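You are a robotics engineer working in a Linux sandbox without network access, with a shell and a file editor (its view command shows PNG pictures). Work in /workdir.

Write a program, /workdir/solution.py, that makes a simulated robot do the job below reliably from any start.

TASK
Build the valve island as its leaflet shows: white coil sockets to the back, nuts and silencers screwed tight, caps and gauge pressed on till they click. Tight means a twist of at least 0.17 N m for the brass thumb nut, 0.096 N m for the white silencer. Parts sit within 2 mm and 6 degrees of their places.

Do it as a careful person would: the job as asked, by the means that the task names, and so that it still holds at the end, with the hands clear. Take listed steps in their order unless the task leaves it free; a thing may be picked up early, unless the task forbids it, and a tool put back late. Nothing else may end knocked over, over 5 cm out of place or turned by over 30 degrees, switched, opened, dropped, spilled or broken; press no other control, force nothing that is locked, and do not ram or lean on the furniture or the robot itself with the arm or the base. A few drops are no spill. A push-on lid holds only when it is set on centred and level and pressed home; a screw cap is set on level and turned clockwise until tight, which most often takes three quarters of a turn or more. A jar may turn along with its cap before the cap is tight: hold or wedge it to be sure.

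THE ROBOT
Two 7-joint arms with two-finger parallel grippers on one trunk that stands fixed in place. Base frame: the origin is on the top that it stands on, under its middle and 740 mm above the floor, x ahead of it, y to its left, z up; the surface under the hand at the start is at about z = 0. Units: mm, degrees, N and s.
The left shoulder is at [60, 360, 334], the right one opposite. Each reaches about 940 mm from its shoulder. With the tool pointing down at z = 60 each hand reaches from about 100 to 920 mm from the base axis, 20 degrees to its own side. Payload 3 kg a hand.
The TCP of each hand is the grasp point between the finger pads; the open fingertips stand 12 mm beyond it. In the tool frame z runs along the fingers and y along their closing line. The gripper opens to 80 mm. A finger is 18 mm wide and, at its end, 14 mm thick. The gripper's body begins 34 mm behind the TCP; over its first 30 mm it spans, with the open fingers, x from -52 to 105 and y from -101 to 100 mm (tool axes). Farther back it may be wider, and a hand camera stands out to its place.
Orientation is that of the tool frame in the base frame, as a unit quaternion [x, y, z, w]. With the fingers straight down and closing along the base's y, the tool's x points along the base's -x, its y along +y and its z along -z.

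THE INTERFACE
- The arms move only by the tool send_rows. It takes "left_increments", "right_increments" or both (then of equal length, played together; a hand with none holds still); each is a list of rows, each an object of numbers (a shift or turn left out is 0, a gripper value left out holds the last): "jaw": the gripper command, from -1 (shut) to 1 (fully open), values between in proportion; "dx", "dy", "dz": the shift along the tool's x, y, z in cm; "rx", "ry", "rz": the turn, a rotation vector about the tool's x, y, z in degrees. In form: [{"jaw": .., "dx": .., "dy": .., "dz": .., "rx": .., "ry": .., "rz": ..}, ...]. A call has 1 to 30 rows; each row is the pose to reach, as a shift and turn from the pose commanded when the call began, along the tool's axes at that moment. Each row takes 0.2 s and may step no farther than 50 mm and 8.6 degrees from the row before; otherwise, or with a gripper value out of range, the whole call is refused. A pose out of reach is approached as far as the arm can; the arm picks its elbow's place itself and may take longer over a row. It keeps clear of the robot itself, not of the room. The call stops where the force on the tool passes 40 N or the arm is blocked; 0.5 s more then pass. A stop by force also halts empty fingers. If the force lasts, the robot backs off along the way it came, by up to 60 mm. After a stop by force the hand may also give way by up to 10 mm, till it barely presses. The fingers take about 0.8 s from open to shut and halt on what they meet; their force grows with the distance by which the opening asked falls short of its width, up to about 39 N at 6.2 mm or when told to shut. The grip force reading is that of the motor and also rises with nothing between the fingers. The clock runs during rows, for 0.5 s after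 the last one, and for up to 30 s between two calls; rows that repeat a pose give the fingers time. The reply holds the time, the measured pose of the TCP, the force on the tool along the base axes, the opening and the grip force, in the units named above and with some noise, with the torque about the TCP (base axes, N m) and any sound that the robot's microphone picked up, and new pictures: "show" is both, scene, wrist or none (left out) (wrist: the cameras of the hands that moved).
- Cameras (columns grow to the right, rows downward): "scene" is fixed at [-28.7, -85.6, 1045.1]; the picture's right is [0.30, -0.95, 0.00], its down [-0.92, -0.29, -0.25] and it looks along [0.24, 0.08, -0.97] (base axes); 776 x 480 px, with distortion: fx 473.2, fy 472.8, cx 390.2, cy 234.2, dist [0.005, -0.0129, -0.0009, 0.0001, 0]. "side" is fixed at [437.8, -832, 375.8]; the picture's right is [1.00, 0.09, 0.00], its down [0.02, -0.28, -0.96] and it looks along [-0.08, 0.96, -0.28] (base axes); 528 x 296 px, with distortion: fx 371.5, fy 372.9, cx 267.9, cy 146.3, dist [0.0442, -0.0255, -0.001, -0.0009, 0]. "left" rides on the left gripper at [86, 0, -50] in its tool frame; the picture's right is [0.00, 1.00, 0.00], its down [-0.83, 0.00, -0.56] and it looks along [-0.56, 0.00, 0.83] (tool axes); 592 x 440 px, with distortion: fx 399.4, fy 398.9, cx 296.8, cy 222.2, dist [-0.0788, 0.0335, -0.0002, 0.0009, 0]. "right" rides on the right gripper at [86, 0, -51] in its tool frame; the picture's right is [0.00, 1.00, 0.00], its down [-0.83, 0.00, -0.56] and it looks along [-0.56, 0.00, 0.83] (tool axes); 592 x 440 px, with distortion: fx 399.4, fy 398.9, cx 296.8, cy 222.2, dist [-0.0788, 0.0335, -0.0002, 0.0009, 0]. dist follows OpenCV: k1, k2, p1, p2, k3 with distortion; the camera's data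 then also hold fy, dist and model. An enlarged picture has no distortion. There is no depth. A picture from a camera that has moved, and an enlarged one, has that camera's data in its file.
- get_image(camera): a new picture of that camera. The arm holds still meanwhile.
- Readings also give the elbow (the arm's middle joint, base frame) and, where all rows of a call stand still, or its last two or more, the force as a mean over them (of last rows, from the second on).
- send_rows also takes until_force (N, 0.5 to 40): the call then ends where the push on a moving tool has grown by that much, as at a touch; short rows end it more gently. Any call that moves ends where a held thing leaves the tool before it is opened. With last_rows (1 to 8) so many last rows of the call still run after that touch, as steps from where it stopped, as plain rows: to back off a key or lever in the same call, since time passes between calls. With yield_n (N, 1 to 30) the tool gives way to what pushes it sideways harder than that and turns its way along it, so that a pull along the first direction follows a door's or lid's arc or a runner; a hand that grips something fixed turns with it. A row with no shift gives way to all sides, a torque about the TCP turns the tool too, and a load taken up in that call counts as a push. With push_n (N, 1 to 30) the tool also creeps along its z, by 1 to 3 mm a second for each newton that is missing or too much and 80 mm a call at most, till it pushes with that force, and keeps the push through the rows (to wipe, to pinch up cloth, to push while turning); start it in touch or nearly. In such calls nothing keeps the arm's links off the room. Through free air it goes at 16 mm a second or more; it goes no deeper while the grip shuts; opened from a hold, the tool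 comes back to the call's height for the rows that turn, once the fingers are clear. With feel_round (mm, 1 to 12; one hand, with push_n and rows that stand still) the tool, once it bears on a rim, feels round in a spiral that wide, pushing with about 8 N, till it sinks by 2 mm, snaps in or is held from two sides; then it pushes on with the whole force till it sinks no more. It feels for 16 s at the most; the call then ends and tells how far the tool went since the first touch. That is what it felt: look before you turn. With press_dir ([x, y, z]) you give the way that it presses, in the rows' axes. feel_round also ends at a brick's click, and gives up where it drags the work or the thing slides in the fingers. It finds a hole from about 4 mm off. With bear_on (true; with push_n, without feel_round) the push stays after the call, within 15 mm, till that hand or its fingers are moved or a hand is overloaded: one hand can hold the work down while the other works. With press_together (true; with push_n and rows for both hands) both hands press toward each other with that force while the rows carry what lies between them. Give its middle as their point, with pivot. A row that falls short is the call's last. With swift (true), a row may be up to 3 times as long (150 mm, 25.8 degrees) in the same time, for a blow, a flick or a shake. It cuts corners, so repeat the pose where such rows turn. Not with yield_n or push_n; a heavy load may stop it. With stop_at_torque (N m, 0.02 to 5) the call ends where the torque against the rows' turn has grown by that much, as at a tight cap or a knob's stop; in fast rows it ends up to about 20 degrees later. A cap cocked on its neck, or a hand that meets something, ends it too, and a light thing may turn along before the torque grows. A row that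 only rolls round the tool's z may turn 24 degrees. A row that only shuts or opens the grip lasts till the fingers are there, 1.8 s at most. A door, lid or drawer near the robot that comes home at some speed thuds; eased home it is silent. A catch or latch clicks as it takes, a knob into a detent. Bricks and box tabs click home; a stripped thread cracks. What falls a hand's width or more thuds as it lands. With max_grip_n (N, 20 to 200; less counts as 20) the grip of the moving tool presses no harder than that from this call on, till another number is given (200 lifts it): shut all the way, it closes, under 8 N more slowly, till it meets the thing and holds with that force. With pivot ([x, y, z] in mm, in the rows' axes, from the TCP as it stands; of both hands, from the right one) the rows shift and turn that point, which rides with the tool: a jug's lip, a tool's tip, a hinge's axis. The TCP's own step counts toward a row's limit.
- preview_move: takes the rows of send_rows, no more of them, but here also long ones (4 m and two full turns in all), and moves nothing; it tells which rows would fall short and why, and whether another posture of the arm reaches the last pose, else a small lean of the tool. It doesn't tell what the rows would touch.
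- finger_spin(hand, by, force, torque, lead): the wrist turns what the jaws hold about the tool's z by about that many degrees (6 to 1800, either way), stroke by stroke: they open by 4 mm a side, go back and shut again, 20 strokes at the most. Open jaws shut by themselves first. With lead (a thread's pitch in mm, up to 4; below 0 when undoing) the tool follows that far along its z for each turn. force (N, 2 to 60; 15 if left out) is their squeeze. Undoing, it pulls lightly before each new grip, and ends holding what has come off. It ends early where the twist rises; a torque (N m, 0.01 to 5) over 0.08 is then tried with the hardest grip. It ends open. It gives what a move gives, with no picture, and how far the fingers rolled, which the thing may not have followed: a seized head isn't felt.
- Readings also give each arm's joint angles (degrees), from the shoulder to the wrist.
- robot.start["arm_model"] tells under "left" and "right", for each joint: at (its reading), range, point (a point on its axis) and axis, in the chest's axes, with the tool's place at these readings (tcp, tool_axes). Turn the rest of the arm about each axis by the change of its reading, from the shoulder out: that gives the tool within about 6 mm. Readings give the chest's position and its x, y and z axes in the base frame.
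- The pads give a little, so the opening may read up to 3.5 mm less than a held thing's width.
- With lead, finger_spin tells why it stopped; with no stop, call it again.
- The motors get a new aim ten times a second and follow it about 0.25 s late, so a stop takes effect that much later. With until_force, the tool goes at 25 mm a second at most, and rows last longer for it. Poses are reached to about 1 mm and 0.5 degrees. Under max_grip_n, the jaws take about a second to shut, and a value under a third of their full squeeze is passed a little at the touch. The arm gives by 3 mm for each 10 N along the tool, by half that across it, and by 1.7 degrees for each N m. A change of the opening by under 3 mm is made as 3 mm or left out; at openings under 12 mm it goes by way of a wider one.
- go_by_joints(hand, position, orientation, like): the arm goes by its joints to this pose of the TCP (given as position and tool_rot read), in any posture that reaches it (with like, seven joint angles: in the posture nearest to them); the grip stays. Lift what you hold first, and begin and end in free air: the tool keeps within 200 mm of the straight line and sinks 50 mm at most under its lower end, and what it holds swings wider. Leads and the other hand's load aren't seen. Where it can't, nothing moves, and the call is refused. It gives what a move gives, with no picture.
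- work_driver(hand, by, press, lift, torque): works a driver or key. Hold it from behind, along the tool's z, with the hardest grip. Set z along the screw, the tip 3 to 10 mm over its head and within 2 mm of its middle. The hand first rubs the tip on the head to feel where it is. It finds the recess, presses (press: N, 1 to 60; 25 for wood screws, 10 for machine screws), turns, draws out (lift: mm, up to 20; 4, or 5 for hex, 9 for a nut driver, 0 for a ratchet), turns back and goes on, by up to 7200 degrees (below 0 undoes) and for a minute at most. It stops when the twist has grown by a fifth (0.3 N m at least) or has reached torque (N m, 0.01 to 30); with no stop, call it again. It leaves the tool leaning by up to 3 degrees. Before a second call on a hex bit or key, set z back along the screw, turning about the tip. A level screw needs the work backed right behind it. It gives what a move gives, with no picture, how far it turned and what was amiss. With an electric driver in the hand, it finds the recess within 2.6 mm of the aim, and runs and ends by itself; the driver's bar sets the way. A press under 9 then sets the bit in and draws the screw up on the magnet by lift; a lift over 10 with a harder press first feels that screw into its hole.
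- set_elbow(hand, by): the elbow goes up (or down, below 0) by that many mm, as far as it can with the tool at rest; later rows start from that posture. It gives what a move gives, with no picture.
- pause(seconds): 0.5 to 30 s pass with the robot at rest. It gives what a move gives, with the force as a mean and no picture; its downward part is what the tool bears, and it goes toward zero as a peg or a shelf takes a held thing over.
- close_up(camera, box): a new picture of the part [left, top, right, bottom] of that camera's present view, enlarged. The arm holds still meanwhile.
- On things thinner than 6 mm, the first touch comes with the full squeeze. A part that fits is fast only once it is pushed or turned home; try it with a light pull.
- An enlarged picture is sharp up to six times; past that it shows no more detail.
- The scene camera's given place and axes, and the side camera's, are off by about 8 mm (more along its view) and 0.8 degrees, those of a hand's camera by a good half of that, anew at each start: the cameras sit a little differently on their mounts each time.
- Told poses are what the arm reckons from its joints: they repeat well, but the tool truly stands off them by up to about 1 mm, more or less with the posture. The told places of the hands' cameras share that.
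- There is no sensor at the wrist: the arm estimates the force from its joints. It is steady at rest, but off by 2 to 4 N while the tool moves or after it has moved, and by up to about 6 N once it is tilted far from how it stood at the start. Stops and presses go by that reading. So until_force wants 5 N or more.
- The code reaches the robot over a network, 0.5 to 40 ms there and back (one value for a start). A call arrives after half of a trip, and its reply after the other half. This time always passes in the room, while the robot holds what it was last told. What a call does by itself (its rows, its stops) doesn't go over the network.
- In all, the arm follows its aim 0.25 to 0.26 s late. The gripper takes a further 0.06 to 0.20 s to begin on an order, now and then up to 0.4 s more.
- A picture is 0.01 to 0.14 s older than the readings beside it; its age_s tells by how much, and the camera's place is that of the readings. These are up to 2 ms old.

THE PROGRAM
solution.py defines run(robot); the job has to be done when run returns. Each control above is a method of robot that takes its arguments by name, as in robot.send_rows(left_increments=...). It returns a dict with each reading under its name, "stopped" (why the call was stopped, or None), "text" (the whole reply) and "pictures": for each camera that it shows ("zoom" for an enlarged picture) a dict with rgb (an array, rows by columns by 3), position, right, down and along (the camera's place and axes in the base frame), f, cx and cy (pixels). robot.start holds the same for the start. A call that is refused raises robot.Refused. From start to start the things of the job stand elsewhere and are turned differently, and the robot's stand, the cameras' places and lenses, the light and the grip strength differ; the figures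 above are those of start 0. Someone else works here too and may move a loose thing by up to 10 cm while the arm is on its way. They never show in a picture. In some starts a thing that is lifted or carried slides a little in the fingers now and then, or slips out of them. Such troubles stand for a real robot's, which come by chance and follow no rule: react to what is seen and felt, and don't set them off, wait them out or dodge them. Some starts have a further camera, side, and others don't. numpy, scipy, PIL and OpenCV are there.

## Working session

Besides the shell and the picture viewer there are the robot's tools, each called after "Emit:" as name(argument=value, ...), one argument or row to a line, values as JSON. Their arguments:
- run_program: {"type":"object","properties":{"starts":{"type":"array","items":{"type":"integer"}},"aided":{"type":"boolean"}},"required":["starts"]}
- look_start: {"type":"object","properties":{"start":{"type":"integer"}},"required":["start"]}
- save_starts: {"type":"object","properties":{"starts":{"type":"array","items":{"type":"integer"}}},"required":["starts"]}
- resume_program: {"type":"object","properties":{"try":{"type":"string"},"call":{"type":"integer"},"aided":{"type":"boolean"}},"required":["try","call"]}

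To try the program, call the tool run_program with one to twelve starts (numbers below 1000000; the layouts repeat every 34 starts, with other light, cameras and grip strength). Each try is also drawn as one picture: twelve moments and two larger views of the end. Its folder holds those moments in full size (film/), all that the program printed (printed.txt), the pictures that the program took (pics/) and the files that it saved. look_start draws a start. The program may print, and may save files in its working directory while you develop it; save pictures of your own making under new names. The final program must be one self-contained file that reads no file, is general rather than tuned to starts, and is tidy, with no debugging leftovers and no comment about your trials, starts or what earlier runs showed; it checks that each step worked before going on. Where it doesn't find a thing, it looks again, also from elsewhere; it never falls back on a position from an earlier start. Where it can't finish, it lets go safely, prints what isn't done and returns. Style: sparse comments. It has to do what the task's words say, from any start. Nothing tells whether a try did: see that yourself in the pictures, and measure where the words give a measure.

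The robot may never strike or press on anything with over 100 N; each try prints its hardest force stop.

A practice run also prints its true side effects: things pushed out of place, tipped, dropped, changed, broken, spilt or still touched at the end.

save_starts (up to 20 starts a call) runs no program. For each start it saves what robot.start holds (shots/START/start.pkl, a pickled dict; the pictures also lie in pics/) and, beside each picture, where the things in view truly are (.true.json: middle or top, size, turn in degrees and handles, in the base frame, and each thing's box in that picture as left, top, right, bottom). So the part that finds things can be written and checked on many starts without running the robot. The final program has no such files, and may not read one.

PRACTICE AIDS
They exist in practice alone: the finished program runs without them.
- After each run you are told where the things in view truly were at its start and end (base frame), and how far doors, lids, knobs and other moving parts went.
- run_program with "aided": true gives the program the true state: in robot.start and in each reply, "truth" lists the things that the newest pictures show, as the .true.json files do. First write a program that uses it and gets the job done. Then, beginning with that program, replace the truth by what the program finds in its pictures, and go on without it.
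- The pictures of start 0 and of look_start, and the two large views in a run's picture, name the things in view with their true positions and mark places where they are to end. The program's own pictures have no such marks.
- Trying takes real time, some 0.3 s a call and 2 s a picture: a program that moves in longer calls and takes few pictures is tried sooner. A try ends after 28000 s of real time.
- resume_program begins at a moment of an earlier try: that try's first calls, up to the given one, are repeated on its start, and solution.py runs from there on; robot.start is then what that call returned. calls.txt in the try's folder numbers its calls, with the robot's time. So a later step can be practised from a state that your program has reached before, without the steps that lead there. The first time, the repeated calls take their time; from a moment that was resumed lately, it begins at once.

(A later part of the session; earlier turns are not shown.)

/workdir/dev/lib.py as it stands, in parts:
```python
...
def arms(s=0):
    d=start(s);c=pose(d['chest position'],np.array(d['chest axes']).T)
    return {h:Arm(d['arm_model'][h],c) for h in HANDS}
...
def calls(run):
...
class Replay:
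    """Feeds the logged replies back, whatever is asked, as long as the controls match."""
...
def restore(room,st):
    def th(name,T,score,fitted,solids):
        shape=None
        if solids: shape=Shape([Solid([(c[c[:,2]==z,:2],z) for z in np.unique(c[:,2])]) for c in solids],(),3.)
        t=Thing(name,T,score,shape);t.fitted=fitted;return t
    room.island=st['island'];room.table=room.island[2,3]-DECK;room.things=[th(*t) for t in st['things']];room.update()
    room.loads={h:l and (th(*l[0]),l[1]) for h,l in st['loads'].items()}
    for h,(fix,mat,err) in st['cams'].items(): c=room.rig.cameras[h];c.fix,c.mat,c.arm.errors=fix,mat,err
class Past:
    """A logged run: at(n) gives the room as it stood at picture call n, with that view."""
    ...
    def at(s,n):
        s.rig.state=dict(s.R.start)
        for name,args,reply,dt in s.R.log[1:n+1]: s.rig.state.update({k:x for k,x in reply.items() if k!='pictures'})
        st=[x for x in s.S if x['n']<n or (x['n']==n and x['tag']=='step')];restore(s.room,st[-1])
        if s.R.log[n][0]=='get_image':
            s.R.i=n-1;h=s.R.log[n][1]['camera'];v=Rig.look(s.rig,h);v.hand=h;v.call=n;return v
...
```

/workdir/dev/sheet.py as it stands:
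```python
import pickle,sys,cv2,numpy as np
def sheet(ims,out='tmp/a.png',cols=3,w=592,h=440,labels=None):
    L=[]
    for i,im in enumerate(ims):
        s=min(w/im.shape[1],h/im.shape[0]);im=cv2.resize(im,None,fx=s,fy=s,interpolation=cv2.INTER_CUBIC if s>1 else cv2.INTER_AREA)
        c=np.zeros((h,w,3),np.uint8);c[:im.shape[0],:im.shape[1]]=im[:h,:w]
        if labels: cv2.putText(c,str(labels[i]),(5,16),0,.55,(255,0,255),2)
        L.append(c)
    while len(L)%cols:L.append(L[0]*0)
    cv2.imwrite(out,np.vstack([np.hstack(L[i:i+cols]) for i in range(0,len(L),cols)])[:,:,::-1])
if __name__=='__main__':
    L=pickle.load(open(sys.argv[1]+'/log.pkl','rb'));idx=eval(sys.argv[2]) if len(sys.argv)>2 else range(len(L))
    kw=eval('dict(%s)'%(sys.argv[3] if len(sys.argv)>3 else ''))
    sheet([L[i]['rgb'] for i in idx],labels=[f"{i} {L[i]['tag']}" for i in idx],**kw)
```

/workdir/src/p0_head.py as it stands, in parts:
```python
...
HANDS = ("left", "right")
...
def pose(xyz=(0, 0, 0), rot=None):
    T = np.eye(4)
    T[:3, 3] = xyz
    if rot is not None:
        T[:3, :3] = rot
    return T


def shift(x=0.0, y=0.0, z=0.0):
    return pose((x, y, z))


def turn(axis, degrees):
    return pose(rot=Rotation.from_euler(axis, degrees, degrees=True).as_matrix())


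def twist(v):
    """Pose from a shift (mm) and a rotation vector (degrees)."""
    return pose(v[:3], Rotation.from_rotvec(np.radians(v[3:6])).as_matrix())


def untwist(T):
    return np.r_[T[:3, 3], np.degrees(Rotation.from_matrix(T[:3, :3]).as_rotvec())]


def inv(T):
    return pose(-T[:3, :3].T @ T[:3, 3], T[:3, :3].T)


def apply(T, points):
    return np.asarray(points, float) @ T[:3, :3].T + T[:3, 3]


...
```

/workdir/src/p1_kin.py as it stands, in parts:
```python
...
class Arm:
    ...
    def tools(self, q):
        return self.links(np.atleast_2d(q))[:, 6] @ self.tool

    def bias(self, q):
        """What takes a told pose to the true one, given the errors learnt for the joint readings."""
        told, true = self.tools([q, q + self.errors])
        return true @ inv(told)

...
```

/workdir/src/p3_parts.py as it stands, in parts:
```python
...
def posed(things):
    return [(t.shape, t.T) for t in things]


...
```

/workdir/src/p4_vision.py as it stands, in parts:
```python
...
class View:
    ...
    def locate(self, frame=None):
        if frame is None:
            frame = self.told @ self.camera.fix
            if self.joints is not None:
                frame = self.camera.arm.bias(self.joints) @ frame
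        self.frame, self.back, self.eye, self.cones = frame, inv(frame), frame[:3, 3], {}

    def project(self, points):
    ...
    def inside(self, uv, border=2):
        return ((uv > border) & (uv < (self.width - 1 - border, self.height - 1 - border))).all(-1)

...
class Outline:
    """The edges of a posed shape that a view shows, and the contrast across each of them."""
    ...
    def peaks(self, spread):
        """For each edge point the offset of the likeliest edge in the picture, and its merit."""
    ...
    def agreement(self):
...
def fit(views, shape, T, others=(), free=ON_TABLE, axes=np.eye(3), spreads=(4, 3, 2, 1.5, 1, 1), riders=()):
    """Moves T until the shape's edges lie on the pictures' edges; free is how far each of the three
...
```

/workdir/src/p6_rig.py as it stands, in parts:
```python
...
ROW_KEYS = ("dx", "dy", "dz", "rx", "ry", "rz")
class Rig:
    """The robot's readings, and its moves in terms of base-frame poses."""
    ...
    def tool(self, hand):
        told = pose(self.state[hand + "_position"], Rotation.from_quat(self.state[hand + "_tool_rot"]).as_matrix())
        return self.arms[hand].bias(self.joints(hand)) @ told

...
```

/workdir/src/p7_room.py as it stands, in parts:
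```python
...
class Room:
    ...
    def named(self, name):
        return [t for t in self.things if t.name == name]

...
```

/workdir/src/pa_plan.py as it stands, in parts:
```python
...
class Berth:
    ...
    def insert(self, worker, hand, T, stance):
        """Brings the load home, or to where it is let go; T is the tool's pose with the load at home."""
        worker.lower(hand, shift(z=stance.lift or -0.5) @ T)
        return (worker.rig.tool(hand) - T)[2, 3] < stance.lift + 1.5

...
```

View /workdir/tmp/a.png

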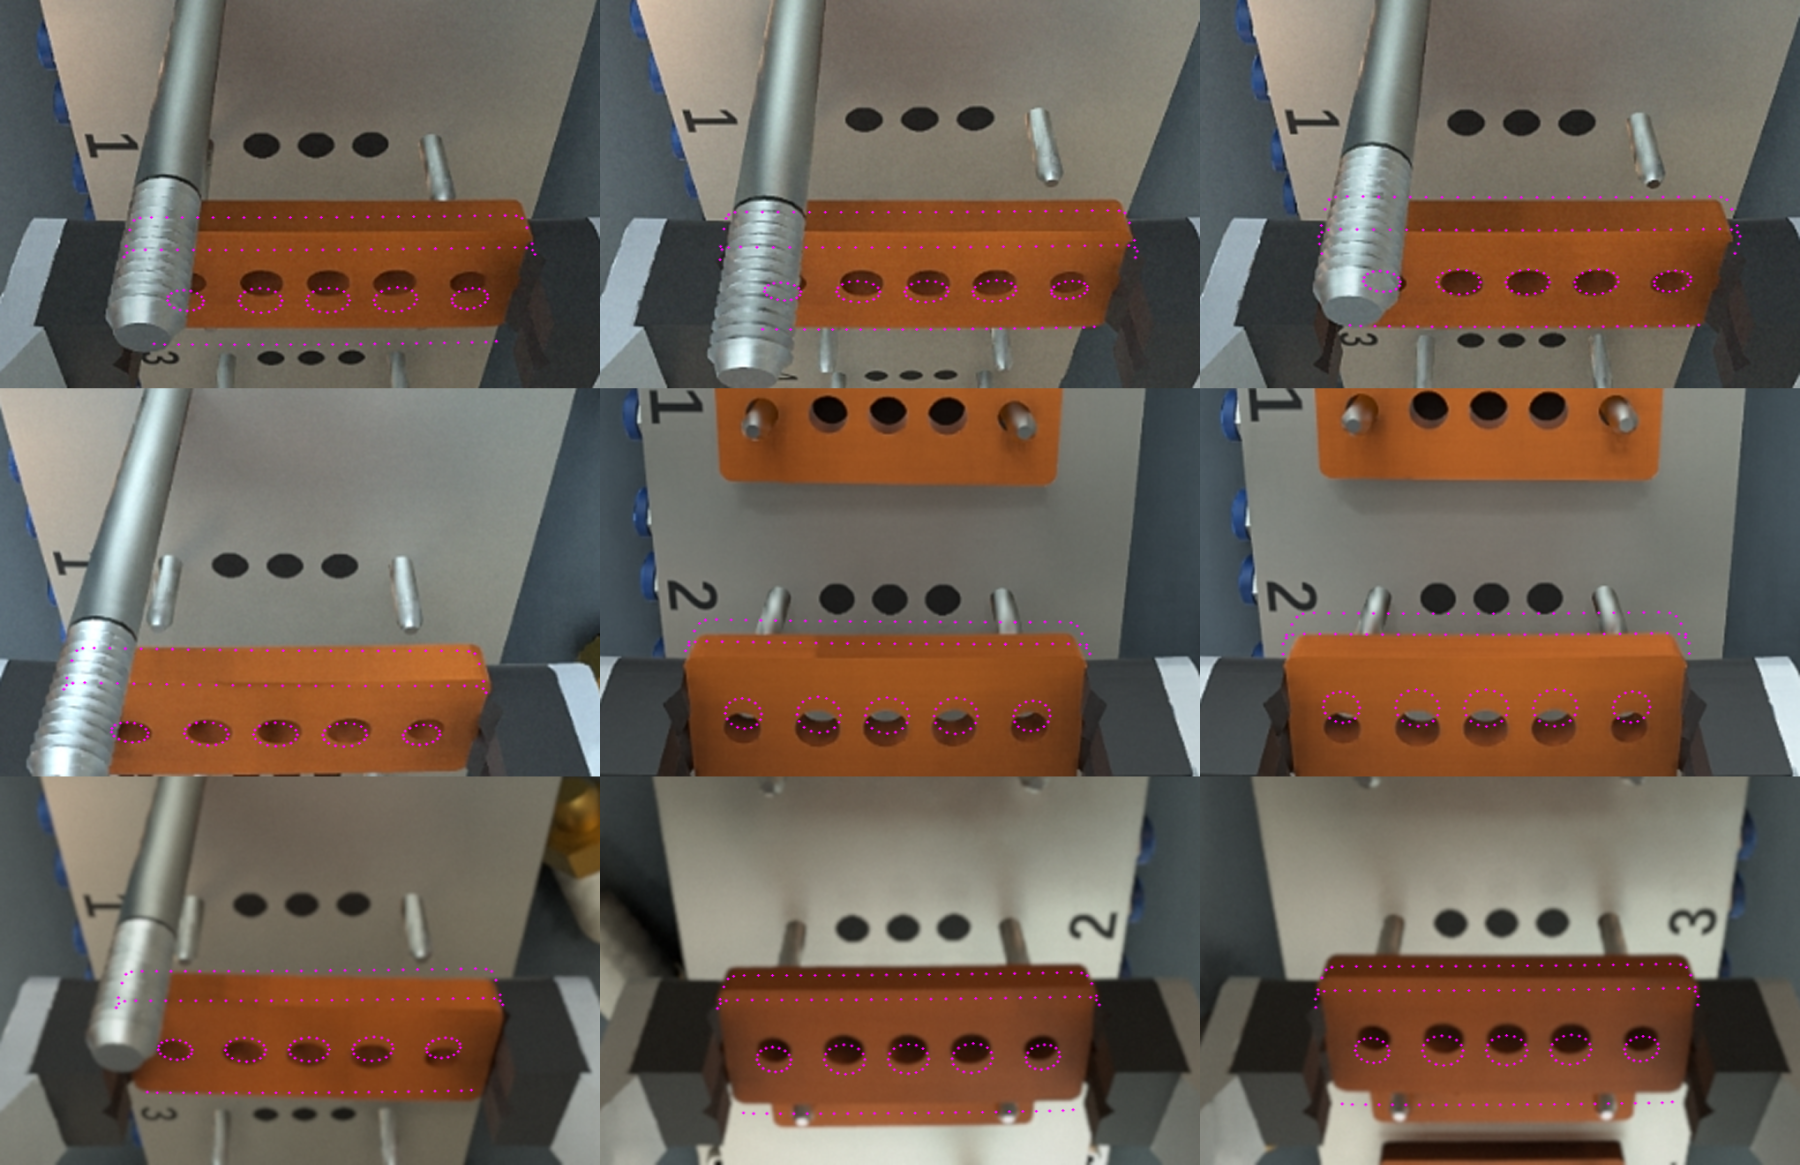

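```bash
cd /workdir && cat > /tmp/a.py <<'E'
import sys;sys.path.insert(0,'/workdir/dev')
from lib import *
for run,ns in (('007_start1',(133,141)),('007_start2',(84,93,106,114)),('007_start20',(135,143,157,166)),('007_start6',(121,129)),('007_start18',(64,73))):
    P=Past(run);v=P.at(ns[0]);print(run,'island',untwist(P.room.island))
    for h in HANDS: print('  ',h,untwist(P.rig.cameras[h].fix),P.rig.arms[h].errors)
    for n in ns:
        v=P.at(n);room=P.room;h=v.hand
        print('  ',n,h,'bias',(P.rig.tool(h)[:3,3]-P.rig.state[h+'_position']),end=' ')
        if room.loads[h]:
            part,held=room.loads[h];M=room.named('manifold')[0]
            T=fit([v],M.shape,M.T,[(part.shape,P.rig.tool(h)@held)],(5,5,5,1,1,1),spreads=(8,6,4,3,2,1.5,1,1));print('manifold',untwist(inv(M.T)@T),round(Outline(v,M.shape,T).agreement(),2))
        else:
            S=[t for t in room.named('seal') if t.loose];t=S[0]
            T=fit([v],t.shape,t.T,(),(5,5,5,1,1,1),spreads=(6,4,3,2,1.5,1,1),riders=posed(S[1:]+room.named('bar')));print('seals',(T-t.T)[:3,3],untwist(inv(t.T)@T)[3:])
E
python3 /tmp/a.py
```

```text
007_start1 island [293.18  29.89  27.19   0.04   0.04 -89.92]
   left [ -3.91   1.11 -10.55   0.02  -0.51  -0.08] [ 0.01 -0.02  0.03  0.06  0.03 -0.02 -0.  ]
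   right [-5.12  0.35  2.27 -0.18  0.31 -0.12] [-0.04 -0.1  -0.05  0.17  0.03 -0.18 -0.01]
   133 right bias [ 0.34 -0.59  0.02] seals [-0.54  1.05  0.37] [0.46 0.91 0.04]
   141 right bias [-0.11 -0.78 -0.09] manifold [-0.22 -0.46  0.33 -0.05 -0.07  0.07] 0.77
007_start2 island [293.   130.27  28.66  -0.07   0.14 -89.75]
   left [ 1.23 -4.6   2.83 -0.33  0.01  0.08] [-0.18 -0.02 -0.09  0.08 -0.09 -0.06  0.  ]
   right [ 1.25 -4.04  4.35  0.49  0.2  -0.59] [ 0.01 -0.02  0.01  0.07 -0.01 -0.05 -0.02]
   84 right bias [-0.18 -0.06 -0.21] seals [ 1.5  -0.18 -0.08] [ 0.04 -0.02 -0.04]
   93 right bias [-0.49 -0.12 -0.1 ] manifold [ 0.06  0.31 -0.04 -0.03 -0.06 -0.01] 0.77
   106 left bias [-1.27  1.58 -0.2 ] seals [-0.98  0.1  -0.31] [-0.16 -0.31  0.1 ]
   114 left bias [ 0.7   1.47 -0.15] manifold [ 0.41  0.14 -0.07 -0.07  0.06 -0.05] 0.71
007_start20 island [291.79  30.74  27.29   0.06   0.11 -90.08]
   left [ 1.07 -0.51  8.28 -0.24  0.07 -0.14] [ 0.09  0.02 -0.03  0.02  0.01 -0.08  0.02]
   right [-1.36  0.78 -3.55 -0.18 -0.09  0.39] [ 0.22 -0.03 -0.04  0.06 -0.02 -0.16  0.01]
   135 right bias [-2.3   0.99  0.01] seals [-0.97 -1.06  2.15] [-1.16 -1.19  0.14]
   143 right bias [-1.77  0.91  0.03] manifold [-0.27 -0.41  0.01  0.06 -0.3   0.07] 0.74
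   157 right bias [-2.5   0.96  0.08] seals [-2.4  -0.23  1.88] [-2.93 -1.63  0.9 ]
   166 right bias [-1.24  0.91  0.13] manifold [ 0.27 -0.05 -0.02  0.04  0.31  0.05] 0.73
007_start6 island [292.33  30.65  28.49   0.03  -0.02 -89.97]
   left [-0.25  1.79 -3.19  0.    0.27 -0.29] [ 0.03  0.04  0.01 -0.05  0.01  0.11  0.01]
   right [ 7.1  -6.47  1.95 -0.42 -0.3   0.22] [ 0.02  0.01  0.03 -0.07 -0.05 -0.    0.01]
   121 right bias [-0.28  0.65  0.39] seals [-0.51  0.01 -0.48] [ 0.31 -0.2   0.05]
   129 right bias [-0.17  0.78  0.25] manifold [-0.16 -0.39 -0.21  0.01  0.01 -0.01] 0.83
007_start18 island [292.48 -19.39  28.57  -0.     0.14 -89.89]
   left [-0.76  0.81  0.2  -0.66  0.32 -0.09] [-0.14  0.07 -0.07  0.07  0.08  0.16  0.01]
   right [ 0.22 -0.49 -0.95 -0.43  0.33 -0.89] [ 0.24 -0.01 -0.06  0.    0.02 -0.05 -0.01]
   64 right bias [-1.67  0.76 -0.01] seals [ 0.3  -0.48 -0.5 ] [ 0.09 -0.21 -0.22]
   73 right bias [-1.26  0.76 -0.11] manifold [ 0.64  0.27 -0.26 -0.08 -0.15 -0.05] 0.73
```

```bash
cd /workdir && cat > /tmp/a.py <<'E'
import sys;sys.path.insert(0,'/workdir/dev')
from lib import *
for run,a,b in (('007_start1',128,153),('007_start20',131,149)):
    P=Past(run);print(run)
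    for n in range(a,b):
        name,args,r,dt=P.R.log[n]
        if name=='get_image':
            v=P.at(n);h=v.hand;told=pose(P.rig.state[h+'_position'],Rotation.from_quat(P.rig.state[h+'_tool_rot']).as_matrix())
            print(n,'pic moved',untwist(inv(told)@v.told@inv(P.rig.mounts[h])),r['pictures'][h].get('age_s'))
        elif name=='send_rows':
            rows=args['right_increments'];print(n,len(rows),{k:round(x,2) for k,x in rows[-1].items()},r['right_position'],r['right_wrist_force'],r['right_opening'],r['stopped'],[k for k in r if 'ound' in k])
E
python3 /tmp/a.py | cut -c1-260
```

```text
007_start1
132 3 {'dx': -0.03, 'dy': 0.05, 'dz': 4.29, 'rx': -0.06, 'ry': 0.01, 'rz': 0.11} [316.6, 216.7, 98.5] [-0.6, 0.7, -0.3] 65.9 None []
133 pic moved [ 0.5  -0.39 -0.25 -0.12  0.01  0.04] 0.096
134 26 {'dx': -0.02, 'dy': -0.03, 'dz': 7.53, 'rx': -0.22, 'ry': 0.03, 'rz': -0.09} [316.3, 216.4, 23.0] [0.4, 0.9, -0.6] 65.9 None []
135 1 {'jaw': -1.0} [316.2, 216.2, 22.6] [0.2, 0.8, -0.7] 51.4 None []
136 7 {'dx': 0.03, 'dy': 0.07, 'dz': -11.88, 'rx': 0.0, 'ry': 0.0, 'rz': 0.0} [316.3, 215.9, 141.6] [1.2, 0.6, -1.5] 51.4 None []
139 4 {'dx': 0.01, 'dy': -0.05, 'dz': 6.08, 'rx': 0.11, 'ry': 0.12, 'rz': -0.12} [292.8, 81.3, 80.9] [0.7, 1.2, 1.6] 51.1 None []
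140 8 {'dx': -0.0, 'dy': 0.03, 'dz': 1.99, 'rx': -0.0, 'ry': -0.3, 'rz': 0.38} [293.3, 81.9, 61.0] [0.8, -0.3, -0.1] 51.1 None []
141 pic moved [ 0.61 -0.2  -0.12  0.03 -0.05  0.08] 0.094
142 4 {'dx': -0.16, 'dy': -0.02, 'dz': 0.84, 'rx': 0.11, 'ry': -5.48, 'rz': -0.34} [293.2, 79.5, 52.8] [2.0, 1.0, 0.7] 51.1 None []
143 5 {'dx': 0.18, 'dy': -0.01, 'dz': 1.1, 'rx': -0.27, 'ry': -0.21, 'rz': 0.18} [293.3, 80.4, 52.8] [1.7, -0.1, 0.4] 51.1 stopped in row 3 (right hand): the force on the tool changed by as much as was asked; the commanded pose now lies on the row's line, as f
144 2 {'dx': -0.09, 'dy': -0.02, 'dz': -0.88, 'rx': -0.27, 'ry': -0.21, 'rz': 0.18} [292.9, 79.4, 61.6] [1.0, 1.1, -1.8] 51.1 None []
145 pic moved [ 0.68 -0.35 -0.03 -0.09  0.03  0.03] 0.087
146 4 {'dx': -0.04, 'dy': 0.01, 'dz': 0.93, 'rx': 0.47, 'ry': 4.63, 'rz': -0.47} [293.1, 79.0, 52.5] [-0.6, 0.2, -0.3] 51.1 None []
147 5 {'dx': -0.07, 'dy': 0.0, 'dz': 1.22, 'rx': -0.17, 'ry': 0.09, 'rz': 0.11} [293.3, 79.1, 52.5] [-0.1, 0.2, 1.2] 51.1 stopped in row 3 (right hand): the force on the tool changed by as much as was asked; the commanded pose now lies on the row's line, as fa
148 2 {'dx': -0.12, 'dy': -0.02, 'dz': -0.88, 'rx': -0.17, 'ry': 0.09, 'rz': 0.11} [292.8, 77.7, 61.5] [-0.3, 0.7, -1.9] 51.1 None []
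149 pic moved [ 0.25 -0.23  0.07 -0.07  0.01  0.01] 0.083
150 4 {'dx': 0.07, 'dy': 0.03, 'dz': 0.88, 'rx': 0.24, 'ry': 0.08, 'rz': 0.16} [293.2, 77.9, 52.7] [0.3, 0.6, -0.2] 51.1 None []
151 5 {'dx': 0.06, 'dy': -0.01, 'dz': 1.2, 'rx': 0.24, 'ry': 0.07, 'rz': -0.41} [293.4, 78.2, 52.6] [0.3, 0.7, 1.3] 51.1 stopped in row 3 (right hand): the force on the tool changed by as much as was asked; the commanded pose now lies on the row's line, as far
152 2 {'dx': -0.01, 'dy': -0.03, 'dz': -0.9, 'rx': -0.0, 'ry': -0.01, 'rz': -0.24} [292.2, 77.7, 61.3] [1.5, 2.0, -1.8] 51.1 None []
007_start20
134 3 {'dx': -0.05, 'dy': 0.03, 'dz': 4.25, 'rx': 0.12, 'ry': 0.14, 'rz': 0.07} [289.3, 250.0, 98.6] [0.5, -0.1, 0.8] 66.0 None []
135 pic moved [-0.7   0.36 -0.11  0.04  0.03 -0.04] 0.09
136 26 {'dx': 0.08, 'dy': -0.07, 'dz': 7.53, 'rx': 0.03, 'ry': -0.27, 'rz': -0.24} [288.7, 251.2, 23.7] [0.3, 0.3, -0.2] 66.0 None []
137 1 {'jaw': -1.0} [288.7, 251.2, 23.5] [0.3, 0.3, -0.4] 51.5 None []
138 7 {'dx': -0.06, 'dy': -0.01, 'dz': -11.78, 'rx': -0.0, 'ry': 0.0, 'rz': -0.0} [288.7, 250.5, 141.3] [0.8, -0.4, 0.3] 51.5 None []
141 3 {'dx': 0.11, 'dy': -0.0, 'dz': 5.94, 'rx': 0.23, 'ry': 0.15, 'rz': -0.12} [293.1, 81.5, 81.7] [-0.3, 0.7, 0.2] 51.5 None []
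142 9 {'dx': -0.05, 'dy': 0.05, 'dz': 2.01, 'rx': 0.04, 'ry': -0.18, 'rz': 0.05} [293.8, 80.8, 61.3] [0.8, 0.0, 0.2] 51.5 None []
143 pic moved [-0.82  0.3  -0.08  0.13  0.07  0.01] 0.106
144 4 {'dx': 0.14, 'dy': -0.03, 'dz': 0.9, 'rx': 0.42, 'ry': -0.69, 'rz': -0.51} [293.5, 81.7, 53.0] [1.1, -0.9, 0.4] 51.5 None []
145 5 {'dx': 0.07, 'dy': 0.02, 'dz': 1.17, 'rx': -0.46, 'ry': 0.2, 'rz': 0.14} [293.4, 81.8, 40.9] [0.9, -5.0, 1.2] 51.5 None []
146 1 {'jaw': 0.65} [293.4, 81.8, 40.8] [1.1, -0.7, 0.3] 66.6 None []
147 7 {'dx': -0.06, 'dy': 0.01, 'dz': -7.15, 'rx': 0.18, 'ry': 0.2, 'rz': 0.3} [294.0, 83.0, 112.8] [0.4, -1.1, -0.9] 66.6 None []
148 pic moved [-0.58  0.11  0.02  0.14  0.08  0.04] 0.11
```

```bash
cd /workdir && cat > /tmp/a.py <<'E'
import sys;sys.path.insert(0,'/workdir/dev')
from lib import *
def told(r,h): return pose(r[h+'_position'],Rotation.from_quat(r[h+'_tool_rot']).as_matrix())
for s in (1,2,6,18,20):
    L=calls(f'007_start{s}');last=L[0][2];D={h:[] for h in HANDS};out=[]
    cmd={h:told(last,h) for h in HANDS}
    for n,(name,a,r,dt) in enumerate(L):
        if 'refused' in r: continue
        for h,p in r.get('pictures',{}).items():
            if h in HANDS:
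                C=pose(p['position'],Rotation.from_matrix(np.array([p['right'],p['down'],p['along']]).T).as_matrix());D[h].append((L[n-1][0],(inv(told(last,h))@C)[:3,3]))
        if name=='go_by_joints': cmd[a['hand']]=pose(a['position'],Rotation.from_quat(a['orientation']).as_matrix());h=a['hand'];out.append(('J',untwist(inv(cmd[h])@told(r,h))))
        if name=='send_rows':
            h='left' if 'left_increments' in a else 'right';row=a[h+'_increments'][-1];v=np.array([row.get(k,0) for k in ROW_KEYS])*(10,10,10,1,1,1)
            cmd[h]=cmd[h]@twist(v);e=untwist(inv(cmd[h])@told(r,h))
            if r['stopped']: cmd[h]=told(r,h)
            elif s==6 and 118<n<156: print(n,v,e)
        if 'left_position' in r: last=r
    for h in HANDS:
        J=np.array([d for k,d in D[h] if k=='go_by_joints']);Rw=np.array([d for k,d in D[h] if k=='send_rows']+[np.zeros(3)*np.nan])
        print(s,h,'start',D[h][0][1],'J',J.mean(0),J.std(0),'rows',np.nanmean(Rw,0),np.nanstd(Rw,0))
    print('  J err',np.std([e for k,e in out],0))
E
python3 /tmp/a.py 2>/dev/null| cut -c1-200
```

```text
1 left start [ 85.5  -0.2 -50.4] J [ 85.83  -0.18 -50.5 ] [0.59 0.76 0.28] rows [ 85.5  -0.2 -50.4] [0. 0. 0.]
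1 right start [ 86.1   0.3 -51.1] J [ 86.54   0.09 -51.07] [0.4  0.28 0.21] rows [ 86.51   0.07 -51.17] [0.25 0.17 0.11]
  J err [0.36 0.41 0.32 0.15 0.14 0.15]
2 left start [ 86.3  -1.2 -50.3] J [ 86.31  -0.03 -50.24] [0.89 0.71 0.44] rows [ 85.72  -0.31 -50.5 ] [0.83 0.48 0.37]
2 right start [ 85.5   0.2 -51.5] J [ 86.37   0.02 -51.32] [0.31 0.42 0.24] rows [ 86.12   0.22 -51.31] [0.42 0.41 0.19]
  J err [0.35 0.36 0.32 0.14 0.16 0.14]
120 [-0.42 -0.14 43.22 -0.12 -0.18  0.11] [ 0.26  0.4   0.08  0.07  0.04 -0.23]
122 [ 0.64  0.13 74.69  0.06  0.14  0.15] [ 0.03 -0.26 -0.22 -0.   -0.26 -0.22]
123 [0 0 0 0 0 0] [ 0.05 -0.16 -0.02 -0.   -0.26 -0.05]
124 [  -0.62    0.15 -118.06   -0.      0.     -0.  ] [ 0.07  0.35 -0.16 -0.   -0.26 -0.05]
127 [ 0.19 -0.73 59.66  0.17 -0.25 -0.18] [-0.38 -0.09  0.26  0.14  0.02  0.29]
128 [ 0.69  0.69 20.09 -0.3   0.24 -0.1 ] [ 0.1   0.22  0.05  0.03 -0.14 -0.02]
130 [-0.06 -0.53  9.5  -0.36  0.49  0.57] [ 0.1   0.51  0.16 -0.09  0.02 -0.02]
131 [-0.07 -0.43 10.88  0.12 -0.16 -0.  ] [ 0.02 -0.18  0.17 -0.21  0.01 -0.1 ]
132 [0 0 0 0 0 0] [ 0.02 -0.18  0.27 -0.21  0.01 -0.1 ]
133 [  0.1    1.27 -71.11   0.13   0.01   0.08] [ 0.32  0.58  0.49 -0.18  0.   -0.18]
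135 [  0.02   0.27 -29.9    0.    -0.    -0.  ] [ 0.34  0.21  0.19 -0.18  0.   -0.18]
136 [0 0 0 0 0 0] [ 0.14  0.41  0.39 -0.34  0.   -0.18]
140 [-12.96  -0.31  43.26   0.16   0.01   0.05] [ 0.12 -0.66  0.48 -0.33 -0.18  0.06]
142 [-7.09  1.16 74.04  0.17  0.17 -0.07] [-0.2  -0.45  0.36 -0.09 -0.13  0.16]
143 [0 0 0 0 0 0] [-0.2  -0.45  0.36 -0.09 -0.13  0.16]
144 [  20.9    -0.55 -117.9    -0.      0.     -0.  ] [-0.32 -0.27 -0.43 -0.09 -0.13  0.16]
147 [-10.71   0.38  61.01  -0.11   0.02   0.27] [-0.44  0.    0.12  0.1   0.02 -0.14]
148 [-3.13 -0.   19.34  0.01 -0.04 -0.13] [-0.21  0.06 -0.14  0.08  0.07  0.15]
150 [-1.86 -0.38  9.47 -0.82  0.21  0.23] [-0.21  0.08 -0.29 -0.01 -0.05  0.08]
151 [-1.76 -0.13  9.99  0.09  0.12  0.07] [-0.66  0.21 -0.31 -0.01 -0.25 -0.07]
152 [0 0 0 0 0 0] [-0.38  0.21 -0.16 -0.01 -0.25 -0.07]
153 [  7.06   0.2  -69.52  -0.     0.21   0.15] [-0.33  0.48  0.11  0.15  0.03 -0.12]
155 [  5.86   0.17 -31.38   0.    -0.    -0.  ] [ 0.37  0.76  0.26  0.07  0.11 -0.12]
6 left start [ 85.9    0.87 -50.4 ] J [ 85.98   0.26 -50.45] [0.55 0.57 0.28] rows [nan nan nan] [nan nan nan]
6 right start [ 86.7   -0.13 -50.8 ] J [ 86.59  -0.05 -50.87] [0.29 0.38 0.18] rows [ 86.39   0.17 -51.05] [0.22 0.31 0.11]
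  J err [0.37 0.41 0.35 0.14 0.15 0.15]
18 left start [ 87.    -0.87 -50.65] J [ 86.36  -0.28 -50.1 ] [0.82 0.62 0.48] rows [ 87.    -0.87 -50.65] [0. 0. 0.]
18 right start [ 85.5  -0.3 -51.3] J [ 86.39   0.09 -51.36] [0.35 0.52 0.19] rows [ 86.16   0.06 -51.35] [0.45 0.56 0.2 ]
  J err [0.34 0.36 0.3  0.13 0.15 0.15]
20 left start [ 86.7   0.5 -50.2] J [ 86.18   0.12 -50.29] [0.51 0.65 0.33] rows [ 85.91   0.67 -50.6 ] [0. 0. 0.]
20 right start [ 86.4  -0.5 -51.1] J [ 86.51  -0.12 -51.06] [0.38 0.35 0.25] rows [ 86.23  -0.04 -51.08] [0.53 0.17 0.19]
  J err [0.46 0.36 0.31 0.15 0.14 0.15]
```

```bash
cd /workdir && cat > /tmp/a.py <<'E'
import sys;sys.path.insert(0,'/workdir/dev')
from lib import *
def told(r,h): return pose(r[h+'_position'],Rotation.from_quat(r[h+'_tool_rot']).as_matrix())
for s in (1,6,20):
    L=calls(f'007_start{s}');last=L[0][2];D={h:[] for h in HANDS}
    cmd={h:told(last,h) for h in HANDS}
    for n,(name,a,r,dt) in enumerate(L):
        if 'refused' in r: continue
        for h,p in r.get('pictures',{}).items():
            if h in HANDS and L[n-1][0]=='go_by_joints':
                C=pose(p['position'],Rotation.from_matrix(np.array([p['right'],p['down'],p['along']]).T).as_matrix());D[h].append((n,inv(told(last,h))@C,inv(cmd[h])@C))
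        if name=='go_by_joints': cmd[a['hand']]=pose(a['position'],Rotation.from_quat(a['orientation']).as_matrix())
        if 'left_position' in r: last=r
    for h in HANDS:
        M=D[h][1][2];A=np.array([untwist(x@inv(M)) for n,x,y in D[h]]);B=np.array([untwist(y@inv(M)) for n,x,y in D[h]])
        print(s,h,len(A),'vs reading',A.std(0),'vs cmd',B.std(0))
        if s==1 and h=='left': print(np.c_[A,B][:10])
print(L[5][2]['pictures'].keys() if 'pictures' in L[5][2] else '', {k:v for k,v in [c for c in L if c[0]=='get_image'][0][2].items()})
E
python3 /tmp/a.py 2>/dev/null| cut -c1-700
```

```text
1 left 19 vs reading [0.61 0.77 0.31 0.06 0.05 0.05] vs cmd [0.62 0.8  0.36 0.16 0.12 0.13]
[[-1.21 -1.59  0.59  0.32  0.21 -0.08 -0.82 -1.25  0.78  0.43 -0.13 -0.13]
 [-0.2  -0.24  0.14  0.2   0.14  0.05 -0.   -0.    0.    0.    0.    0.  ]
 [-1.3   0.67  0.32  0.32  0.12  0.   -1.22  1.    0.42  0.48  0.1  -0.3 ]
 [-0.61 -0.88  1.17  0.29  0.17 -0.06 -1.08 -0.91  0.98  0.25  0.26  0.  ]
 [-1.83 -1.22 -0.08  0.35  0.18 -0.09 -1.75 -1.83 -0.38  0.53  0.19 -0.11]
 [-1.62 -1.55  0.77  0.36  0.21  0.   -2.05 -1.1   0.87  0.3   0.06  0.08]
 [-2.13 -0.98 -0.1   0.28  0.09  0.07 -2.25 -1.14  0.    0.53  0.05  0.02]
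 [-1.66 -1.63  0.47  0.39  0.14  0.   -2.42 -1.    0.45  0.75  0.24  0.02]
 [-1.53  0.65  0.16  0.28  0.13 -0.11 -1.21  0.27  0.29  0.3   0.21  0.14]
 [-0.72 -1.4   0.65  0.23  0.24  0.01 -1.08 -1.27  0.51  0.29  0.24 -0.22]]
1 right 18 vs reading [0.36 0.25 0.16 0.06 0.07 0.05] vs cmd [0.43 0.53 0.34 0.13 0.13 0.11]
6 left 38 vs reading [0.51 0.53 0.22 0.06 0.06 0.05] vs cmd [0.62 0.66 0.4  0.14 0.14 0.16]
6 right 28 vs reading [0.3  0.38 0.2  0.05 0.06 0.03] vs cmd [0.39 0.6  0.4  0.13 0.13 0.13]
20 left 19 vs reading [0.54 0.7  0.37 0.06 0.06 0.04] vs cmd [0.72 0.83 0.47 0.12 0.12 0.14]
20 right 22 vs reading [0.34 0.29 0.24 0.07 0.06 0.05] vs cmd [0.43 0.37 0.37 0.14 0.15 0.12]
dict_keys([]) {'stopped': None, 'text': 'taken', 'taken': '', 'pictures': {'left': {'position': array([246.1, -83.8, 193.7]), 'right': array([-0.97,  0.26, -0.  ]), 'down': array([0.21, 0.8 , 0.56]), 'along': array([ 0.15,  0.54, -0.83]), 'f': 399.4, 'cx': 296.8, 'cy': 222.2, 'fy': 398.9, 'dist': array([-0.08,  0.03, -0.  ,  0.  ,  0.  ]), 'model': 'radial', 'age_s': 0.1, 'file': '/workdir/runs/007_start20/pics/011_left.png'}}}
```

```bash
cd /workdir && cat > /tmp/a.py <<'E'
import sys;sys.path.insert(0,'/workdir/dev')
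from lib import *
def told(r,h): return pose(r[h+'_position'],Rotation.from_quat(r[h+'_tool_rot']).as_matrix())
for s in (1,6,20,2):
    L=calls(f'007_start{s}');last=L[0][2];D={h:[] for h in HANDS};A_=Rig(Replay(f'007_start{s}')).arms
    for n,(name,a,r,dt) in enumerate(L):
        if 'refused' in r: continue
        for h,p in r.get('pictures',{}).items():
            if h in HANDS: D[h].append((told(last,h),np.array(p['position']),np.array(last[h+'_joint angles']),pose(p['position'],Rotation.from_matrix(np.array([p['right'],p['down'],p['along']]).T).as_matrix())))
        if 'left_position' in r: last=r
    for h in HANDS:
        A=np.vstack([np.c_[T[:3,:3],np.eye(3)] for T,c,q,C in D[h]]);y=np.concatenate([c-T[:3,3] for T,c,q,C in D[h]])
        x=np.linalg.lstsq(A,y,rcond=None)[0];print(s,h,x,'res',(A@x-y).reshape(-1,3).std(0),end=' ')
        # joint offsets
        arm=A_[h]
        def res(x): 
            return np.concatenate([apply(arm.tools(q+x[3:])[0]@inv(arm.tools(q)[0])@T,x[:3])-c for T,c,q,C in D[h]]+[x[3:]*.3])
        x=least_squares(res,np.r_[86,0,-50,np.zeros(7)]).x;print('| joints',x,res(x)[:-7].reshape(-1,3).std(0),end=' ')
        F=np.array([arm.tools(q)[0][:3,3]-T[:3,3] for T,c,q,C in D[h]]);print('| FK-reading',F.mean(0),F.std(0))
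E
python3 /tmp/a.py 2>/dev/null| cut -c1-700
```

```text
1 left [ 86.24   0.05 -50.46   1.02  -0.26  -0.16] res [0.16 0.13 0.17] | joints [ 86.04  -0.11 -49.83  -0.06   0.01   0.    -0.09   0.12  -0.13  -0.11] [0.29 0.39 0.26] | FK-reading [ 0.1  -0.23 -0.07] [0.3  0.29 0.23]
1 right [ 86.21   0.01 -50.4    0.02   0.41   0.76] res [0.14 0.15 0.16] | joints [ 86.32  -0.16 -50.7    0.02  -0.02   0.01  -0.05   0.05   0.03   0.09] [0.22 0.17 0.16] | FK-reading [ 0.03 -0.22 -0.09] [0.25 0.35 0.32]
6 left [ 86.17   0.   -50.41   0.02   0.86  -0.06] res [0.15 0.15 0.14] | joints [ 86.04   0.49 -50.91   0.01  -0.01  -0.06   0.09  -0.03  -0.05   0.27] [0.33 0.29 0.23] | FK-reading [0.01 0.12 0.12] [0.4  0.21 0.29]
6 right [ 86.23   0.01 -50.5   -0.38  -0.17   0.52] res [0.2  0.14 0.14] | joints [ 86.3    0.17 -51.01   0.01  -0.02   0.02   0.02  -0.     0.11  -0.12] [0.2  0.19 0.18] | FK-reading [0.04 0.02 0.1 ] [0.31 0.29 0.28]
20 left [ 86.25  -0.   -50.54  -0.71   0.48  -0.23] res [0.16 0.15 0.17] | joints [ 86.24  -0.49 -50.85   0.08  -0.01  -0.04   0.09  -0.22   0.05  -0.21] [0.31 0.28 0.26] | FK-reading [0.37 0.13 0.25] [0.3  0.23 0.29]
20 right [ 86.28   0.01 -50.6   -0.13  -0.48   0.52] res [0.13 0.18 0.18] | joints [ 86.37   0.28 -51.31  -0.03  -0.02   0.01   0.04  -0.04   0.07  -0.17] [0.18 0.24 0.23] | FK-reading [0.2  0.24 0.33] [0.33 0.32 0.3 ]
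2 left [ 86.1    0.02 -50.34  -0.04  -1.19  -0.05] res [0.15 0.09 0.19] | joints [ 86.02  -0.35 -49.99   0.08  -0.01   0.03  -0.05   0.06  -0.04  -0.2 ] [0.53 0.27 0.26] | FK-reading [-0.06 -0.03  0.06] [0.34 0.2  0.27]
2 right [ 86.2    0.04 -50.43   0.51   0.19   0.9 ] res [0.12 0.09 0.16] | joints [ 86.27  -0.27 -50.93  -0.05   0.01   0.03  -0.07   0.09  -0.     0.11] [0.24 0.17 0.14] | FK-reading [-0.15 -0.11 -0.11] [0.33 0.22 0.38]
```

```bash
cd /workdir
cat > /tmp/a.py <<'E'
import sys;sys.path.insert(0,'/workdir/dev')
from lib import *
out={}
for s in (1,2,6,18,20):
    P=Past(f'007_start{s}');data=[];first=[x for x in P.S if x['tag']=='step'][0]
    for n in P.pics:
        v=P.at(max(n,first['n']+1) if 0 else n) if n>P.S[0]['n'] else None
        if v is None: continue
        if n<=first['n']: restore(P.room,first);v.locate()
        room=P.room;M=room.named('manifold')[0]
        if not v.inside(v.project(M.T[:3,3]),-60): continue
        others=posed(room.others(M))+[(l[0].shape,P.rig.tool(h)@l[1]) for h,l in room.loads.items() if l]
        T=fit([v],M.shape,M.T,others,(5,5,5,1,1,1),spreads=(5,4,3,2,1.5,1,1));o=Outline(v,M.shape,T,others,3.)
        if o.count<100 or o.agreement()<.6: continue
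        off,mer=o.peaks(1.);good=(mer>.55)&(abs(off)<1.2)
        v.cache.clear();v.rgb=None;v.cones={}
        data.append(dict(n=n,hand=v.hand,told=v.told,q=v.joints,own=o.own[good],normal=o.normal[good],seen=(o.uv+off[:,None]*o.normal)[good],w=o.weight[good],hole=(o.tones==1)[good],T=T,frame=v.frame,lens=(v.focal,v.centre,v.dist)))
    out[s]=data;print(s,len(data),[d['n'] for d in data])
pickle.dump(out,open('/workdir/tmp/ba7.pkl','wb'))
E
timeout 550 python3 -u /tmp/a.py
cat > /tmp/b.py <<'E'
import sys;sys.path.insert(0,'/workdir/dev')
from lib import *
D=pickle.load(open('/workdir/tmp/ba7.pkl','rb'))
for s,data in D.items():
  rig=Rig(Replay(f'007_start{s}'));M0=shift(293,{2:130,18:-20}.get(s,30),28)@turn('z',-90)
  for h in HANDS:
    ds=[d for d in data if d['hand']==h];v=rig.lenses[h];arm=rig.arms[h]
    if len(ds)<7: continue
    for name,pr in (('trans',[3,3,3,1e-4,1e-4,1e-4]+[1e-4]*7),('t+rot',[3,3,3,.3,.3,.3]+[1e-4]*7),('joints',[1e-4]*6+[.2]*7),('t+j',[3,3,3,1e-4,1e-4,1e-4]+[.2]*7)):
        prior=np.r_[10,10,10,1,1,1,pr]
        def miss(x):
            arm.errors=x[12:];out=[]
            for d in ds:
                v.locate(M0@twist(x[6:12])@inv(M0)@arm.bias(d['q'])@d['told']@twist(x[:6]));g=d['own'][:,2]>-.1
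                w=np.sqrt(d['w'][g]/d['w'][g].sum())*np.linalg.norm(v.eye-M0[:3,3])/400
                out.append(w*((v.project(apply(M0,d['own'][g]))-d['seen'][g])*d['normal'][g]).sum(1))
            return out
        x=least_squares(lambda y:np.concatenate([.04*y,*miss(y*prior)]),np.zeros(19)).x*prior
        print(s,h,len(ds),name,'rms %.3f'%np.sqrt(np.mean([m@m for m in miss(x)])),x[:6],x[6:9] if name!='joints' else '',x[9:12] if name=='t+rot' else '',x[12:] if 'j' in name else '')
    def own(d):
        v.locate(d['frame']);g=d['own'][:,2]>-.1;w=np.sqrt(d['w'][g]/d['w'][g].sum())*np.linalg.norm(v.eye-M0[:3,3])/400
        return w*((v.project(apply(d['T'],d['own'][g]))-d['seen'][g])*d['normal'][g]).sum(1)
    print('     floor %.3f'%np.sqrt(np.mean([own(d)@own(d) for d in ds])))
E
timeout 500 python3 -u /tmp/b.py
```

```text
1 29 [7, 12, 14, 17, 20, 22, 25, 30, 38, 41, 43, 45, 48, 52, 62, 66, 74, 80, 84, 86, 95, 100, 115, 120, 125, 133, 141, 145, 149]
2 22 [5, 8, 10, 13, 15, 18, 24, 26, 32, 39, 43, 45, 47, 49, 51, 66, 71, 93, 98, 114, 118, 122]
6 42 [9, 11, 13, 15, 17, 20, 23, 28, 35, 37, 39, 41, 43, 47, 58, 72, 81, 83, 89, 91, 94, 98, 101, 115, 129, 134, 149, 154, 171, 176, 192, 197, 224, 226, 234, 240, 248, 260, 267, 273, 275, 282]
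18 21 [8, 11, 14, 16, 18, 22, 25, 30, 37, 39, 41, 44, 47, 50, 56, 58, 64, 73, 78, 93, 98]
20 34 [9, 11, 13, 16, 19, 21, 24, 29, 32, 36, 38, 40, 43, 45, 49, 60, 62, 64, 66, 75, 89, 95, 100, 104, 112, 121, 123, 135, 143, 148, 166, 171, 189, 194]
1 left 14 trans rms 0.547 [ -3.86   1.4  -10.77   0.07  -0.48   0.07] [-0.23 -0.71  0.63]  
1 left 14 t+rot rms 0.533 [ -3.78   1.26 -10.66   0.04  -0.5    0.08] [-0.27 -0.69  0.67] [0.07 0.17 0.07] 
1 left 14 joints rms 0.521 [ -3.9    1.71 -11.21   0.03  -0.46  -0.06]   [ 0.09  0.01 -0.01  0.04 -0.04  0.05 -0.09]
1 left 14 t+j rms 0.502 [ -3.7    1.13 -10.45  -0.01  -0.54   0.07] [ 0.52 -0.45  0.95]  [-0.04  0.03 -0.    0.07 -0.03  0.    0.04]
     floor 0.373
1 right 15 trans rms 0.469 [-4.79  1.59  1.27 -0.14  0.22  0.03] [ 0.5   0.08 -1.22]  
1 right 15 t+rot rms 0.465 [-4.82  1.63  1.24 -0.14  0.22  0.01] [ 0.49  0.08 -1.25] [ 0.1   0.   -0.05] 
1 right 15 joints rms 0.449 [-4.9   0.99  1.97 -0.16  0.34 -0.25]   [ 0.03 -0.06 -0.08  0.12 -0.01 -0.12  0.34]
1 right 15 t+j rms 0.440 [-5.05  1.27  1.62 -0.13  0.36 -0.23] [ 0.4  -0.47 -0.6 ]  [ 0.04 -0.03 -0.1   0.03 -0.02 -0.08  0.32]
     floor 0.254
2 left 13 trans rms 0.412 [ 0.74 -5.22  3.6  -0.43  0.07  0.17] [-1.26  1.08 -0.29]  
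2 left 13 t+rot rms 0.361 [ 0.97 -5.33  3.86 -0.41  0.03  0.25] [-1.27  1.16 -0.02] [0.29 0.03 0.18] 
2 left 13 joints rms 0.324 [ 1.65 -5.17  3.35 -0.35 -0.13  0.34]   [-0.13  0.01 -0.11  0.06 -0.1  -0.1   0.18]
2 left 13 t+j rms 0.299 [ 1.48 -5.38  3.74 -0.39 -0.1   0.29] [-0.51  0.45  0.42]  [-0.    0.03 -0.12  0.05 -0.11 -0.11  0.17]
     floor 0.224
2 right 9 trans rms 0.234 [ 1.09 -3.76  3.91  0.52  0.24 -0.41] [ 0.48 -0.4  -1.28]  
2 right 9 t+rot rms 0.223 [ 0.95 -3.62  3.85  0.55  0.26 -0.46] [ 0.48 -0.36 -1.32] [ 0.11 -0.05 -0.06] 
2 right 9 joints rms 0.243 [ 1.45 -4.33  4.67  0.47  0.15 -0.38]   [-0.04 -0.    0.03  0.1  -0.   -0.08 -0.03]
2 right 9 t+j rms 0.208 [ 1.1  -3.62  3.87  0.54  0.23 -0.47] [-0.48 -0.77 -1.09]  [-0.09 -0.03  0.01  0.09 -0.03 -0.01  0.03]
     floor 0.171
6 left 18 trans rms 0.445 [-0.45  1.66 -2.86  0.05  0.31 -0.21] [0.55 0.2  0.21]  
6 left 18 t+rot rms 0.444 [-0.47  1.64 -2.84  0.05  0.31 -0.21] [0.55 0.2  0.21] [ 0.05  0.03 -0.  ] 
6 left 18 joints rms 0.404 [-0.14  1.73 -2.88  0.06  0.24 -0.27]   [ 0.03  0.07 -0.01 -0.13 -0.02  0.08 -0.03]
6 left 18 t+j rms 0.387 [-0.13  1.64 -2.94  0.02  0.21 -0.19] [ 0.44  0.18 -0.14]  [ 0.01  0.06  0.   -0.08 -0.02  0.08  0.07]
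     floor 0.334
6 right 24 trans rms 0.365 [ 7.   -6.32  1.46 -0.46 -0.28  0.14] [-0.04  0.77 -0.66]  
6 right 24 t+rot rms 0.355 [ 6.95 -6.4   1.56 -0.47 -0.28  0.12] [-0.02  0.79 -0.63] [-0.01 -0.06 -0.08] 
6 right 24 joints rms 0.371 [ 6.55 -6.69  2.19 -0.48 -0.14 -0.05]   [-0.03  0.01 -0.05 -0.02 -0.02 -0.03  0.23]
6 right 24 t+j rms 0.351 [ 6.65 -6.34  1.35 -0.47 -0.17  0.03] [-0.49  0.47 -0.68]  [-0.    0.01 -0.05  0.02 -0.03  0.    0.17]
     floor 0.280
18 left 8 trans rms 0.446 [-0.27  0.29  1.85 -0.51  0.16 -0.19] [-1.36  0.74  0.86]  
18 left 8 t+rot rms 0.425 [-0.17  0.1   1.92 -0.56  0.14 -0.13] [-1.4   0.78  0.85] [-0.09  0.08  0.15] 
18 left 8 joints rms 0.365 [-0.06  0.42  0.8  -0.64  0.12 -0.  ]   [-0.19  0.08 -0.02  0.02  0.04  0.07  0.11]
18 left 8 t+j rms 0.349 [-0.67  0.41  0.9  -0.65  0.28 -0.03] [0.09 1.05 0.26]  [-0.12  0.05  0.    0.09  0.08  0.07  0.06]
     floor 0.299
18 right 13 trans rms 0.354 [-0.19 -0.19 -1.64 -0.45  0.41 -0.89] [-0.38 -0.51 -1.24]  
18 right 13 t+rot rms 0.331 [-0.08 -0.05 -1.68 -0.41  0.4  -0.86] [-0.4  -0.48 -1.25] [0.18 0.01 0.11] 
18 right 13 joints rms 0.332 [-0.26 -0.77 -0.62 -0.45  0.5  -0.93]   [ 0.12 -0.   -0.03  0.02 -0.03 -0.06  0.13]
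18 right 13 t+j rms 0.319 [-0.21 -0.3  -1.31 -0.41  0.47 -0.88] [ 0.13  0.04 -0.84]  [ 0.17 -0.02 -0.06  0.01 -0.03 -0.03  0.08]
     floor 0.261
20 left 12 trans rms 0.660 [ 2.18  0.87  7.43 -0.02 -0.2  -0.34] [ 1.16  1.13 -0.43]  
20 left 12 t+rot rms 0.629 [ 2.02  1.01  7.28  0.02 -0.17 -0.35] [ 1.24  1.05 -0.42] [-0.04 -0.12 -0.19] 
20 left 12 joints rms 0.670 [ 2.81  0.94  7.22  0.15 -0.46 -0.06]   [ 0.13 -0.02 -0.12 -0.1  -0.05 -0.09  0.4 ]
20 left 12 t+j rms 0.547 [ 2.12 -0.04  8.35 -0.12 -0.27 -0.07] [0.51 2.11 1.09]  [ 0.21  0.11 -0.09  0.02 -0.   -0.09  0.3 ]
     floor 0.335
20 right 22 trans rms 0.530 [-1.64  2.27 -5.38 -0.04 -0.08  0.11] [-0.02 -0.01 -1.18]  
20 right 22 t+rot rms 0.522 [-1.65  2.28 -5.33 -0.04 -0.07  0.11] [ 0.05 -0.01 -1.1 ] [ 0.07 -0.12  0.01] 
20 right 22 joints rms 0.525 [-1.5   1.82 -4.35 -0.05 -0.09  0.06]   [ 0.05 -0.01 -0.05  0.05 -0.   -0.09  0.04]
20 right 22 t+j rms 0.507 [-1.39  2.26 -5.17 -0.04 -0.12  0.11] [-0.52  0.45 -0.65]  [ 0.03  0.   -0.03  0.09  0.   -0.05 -0.01]
     floor 0.392
```

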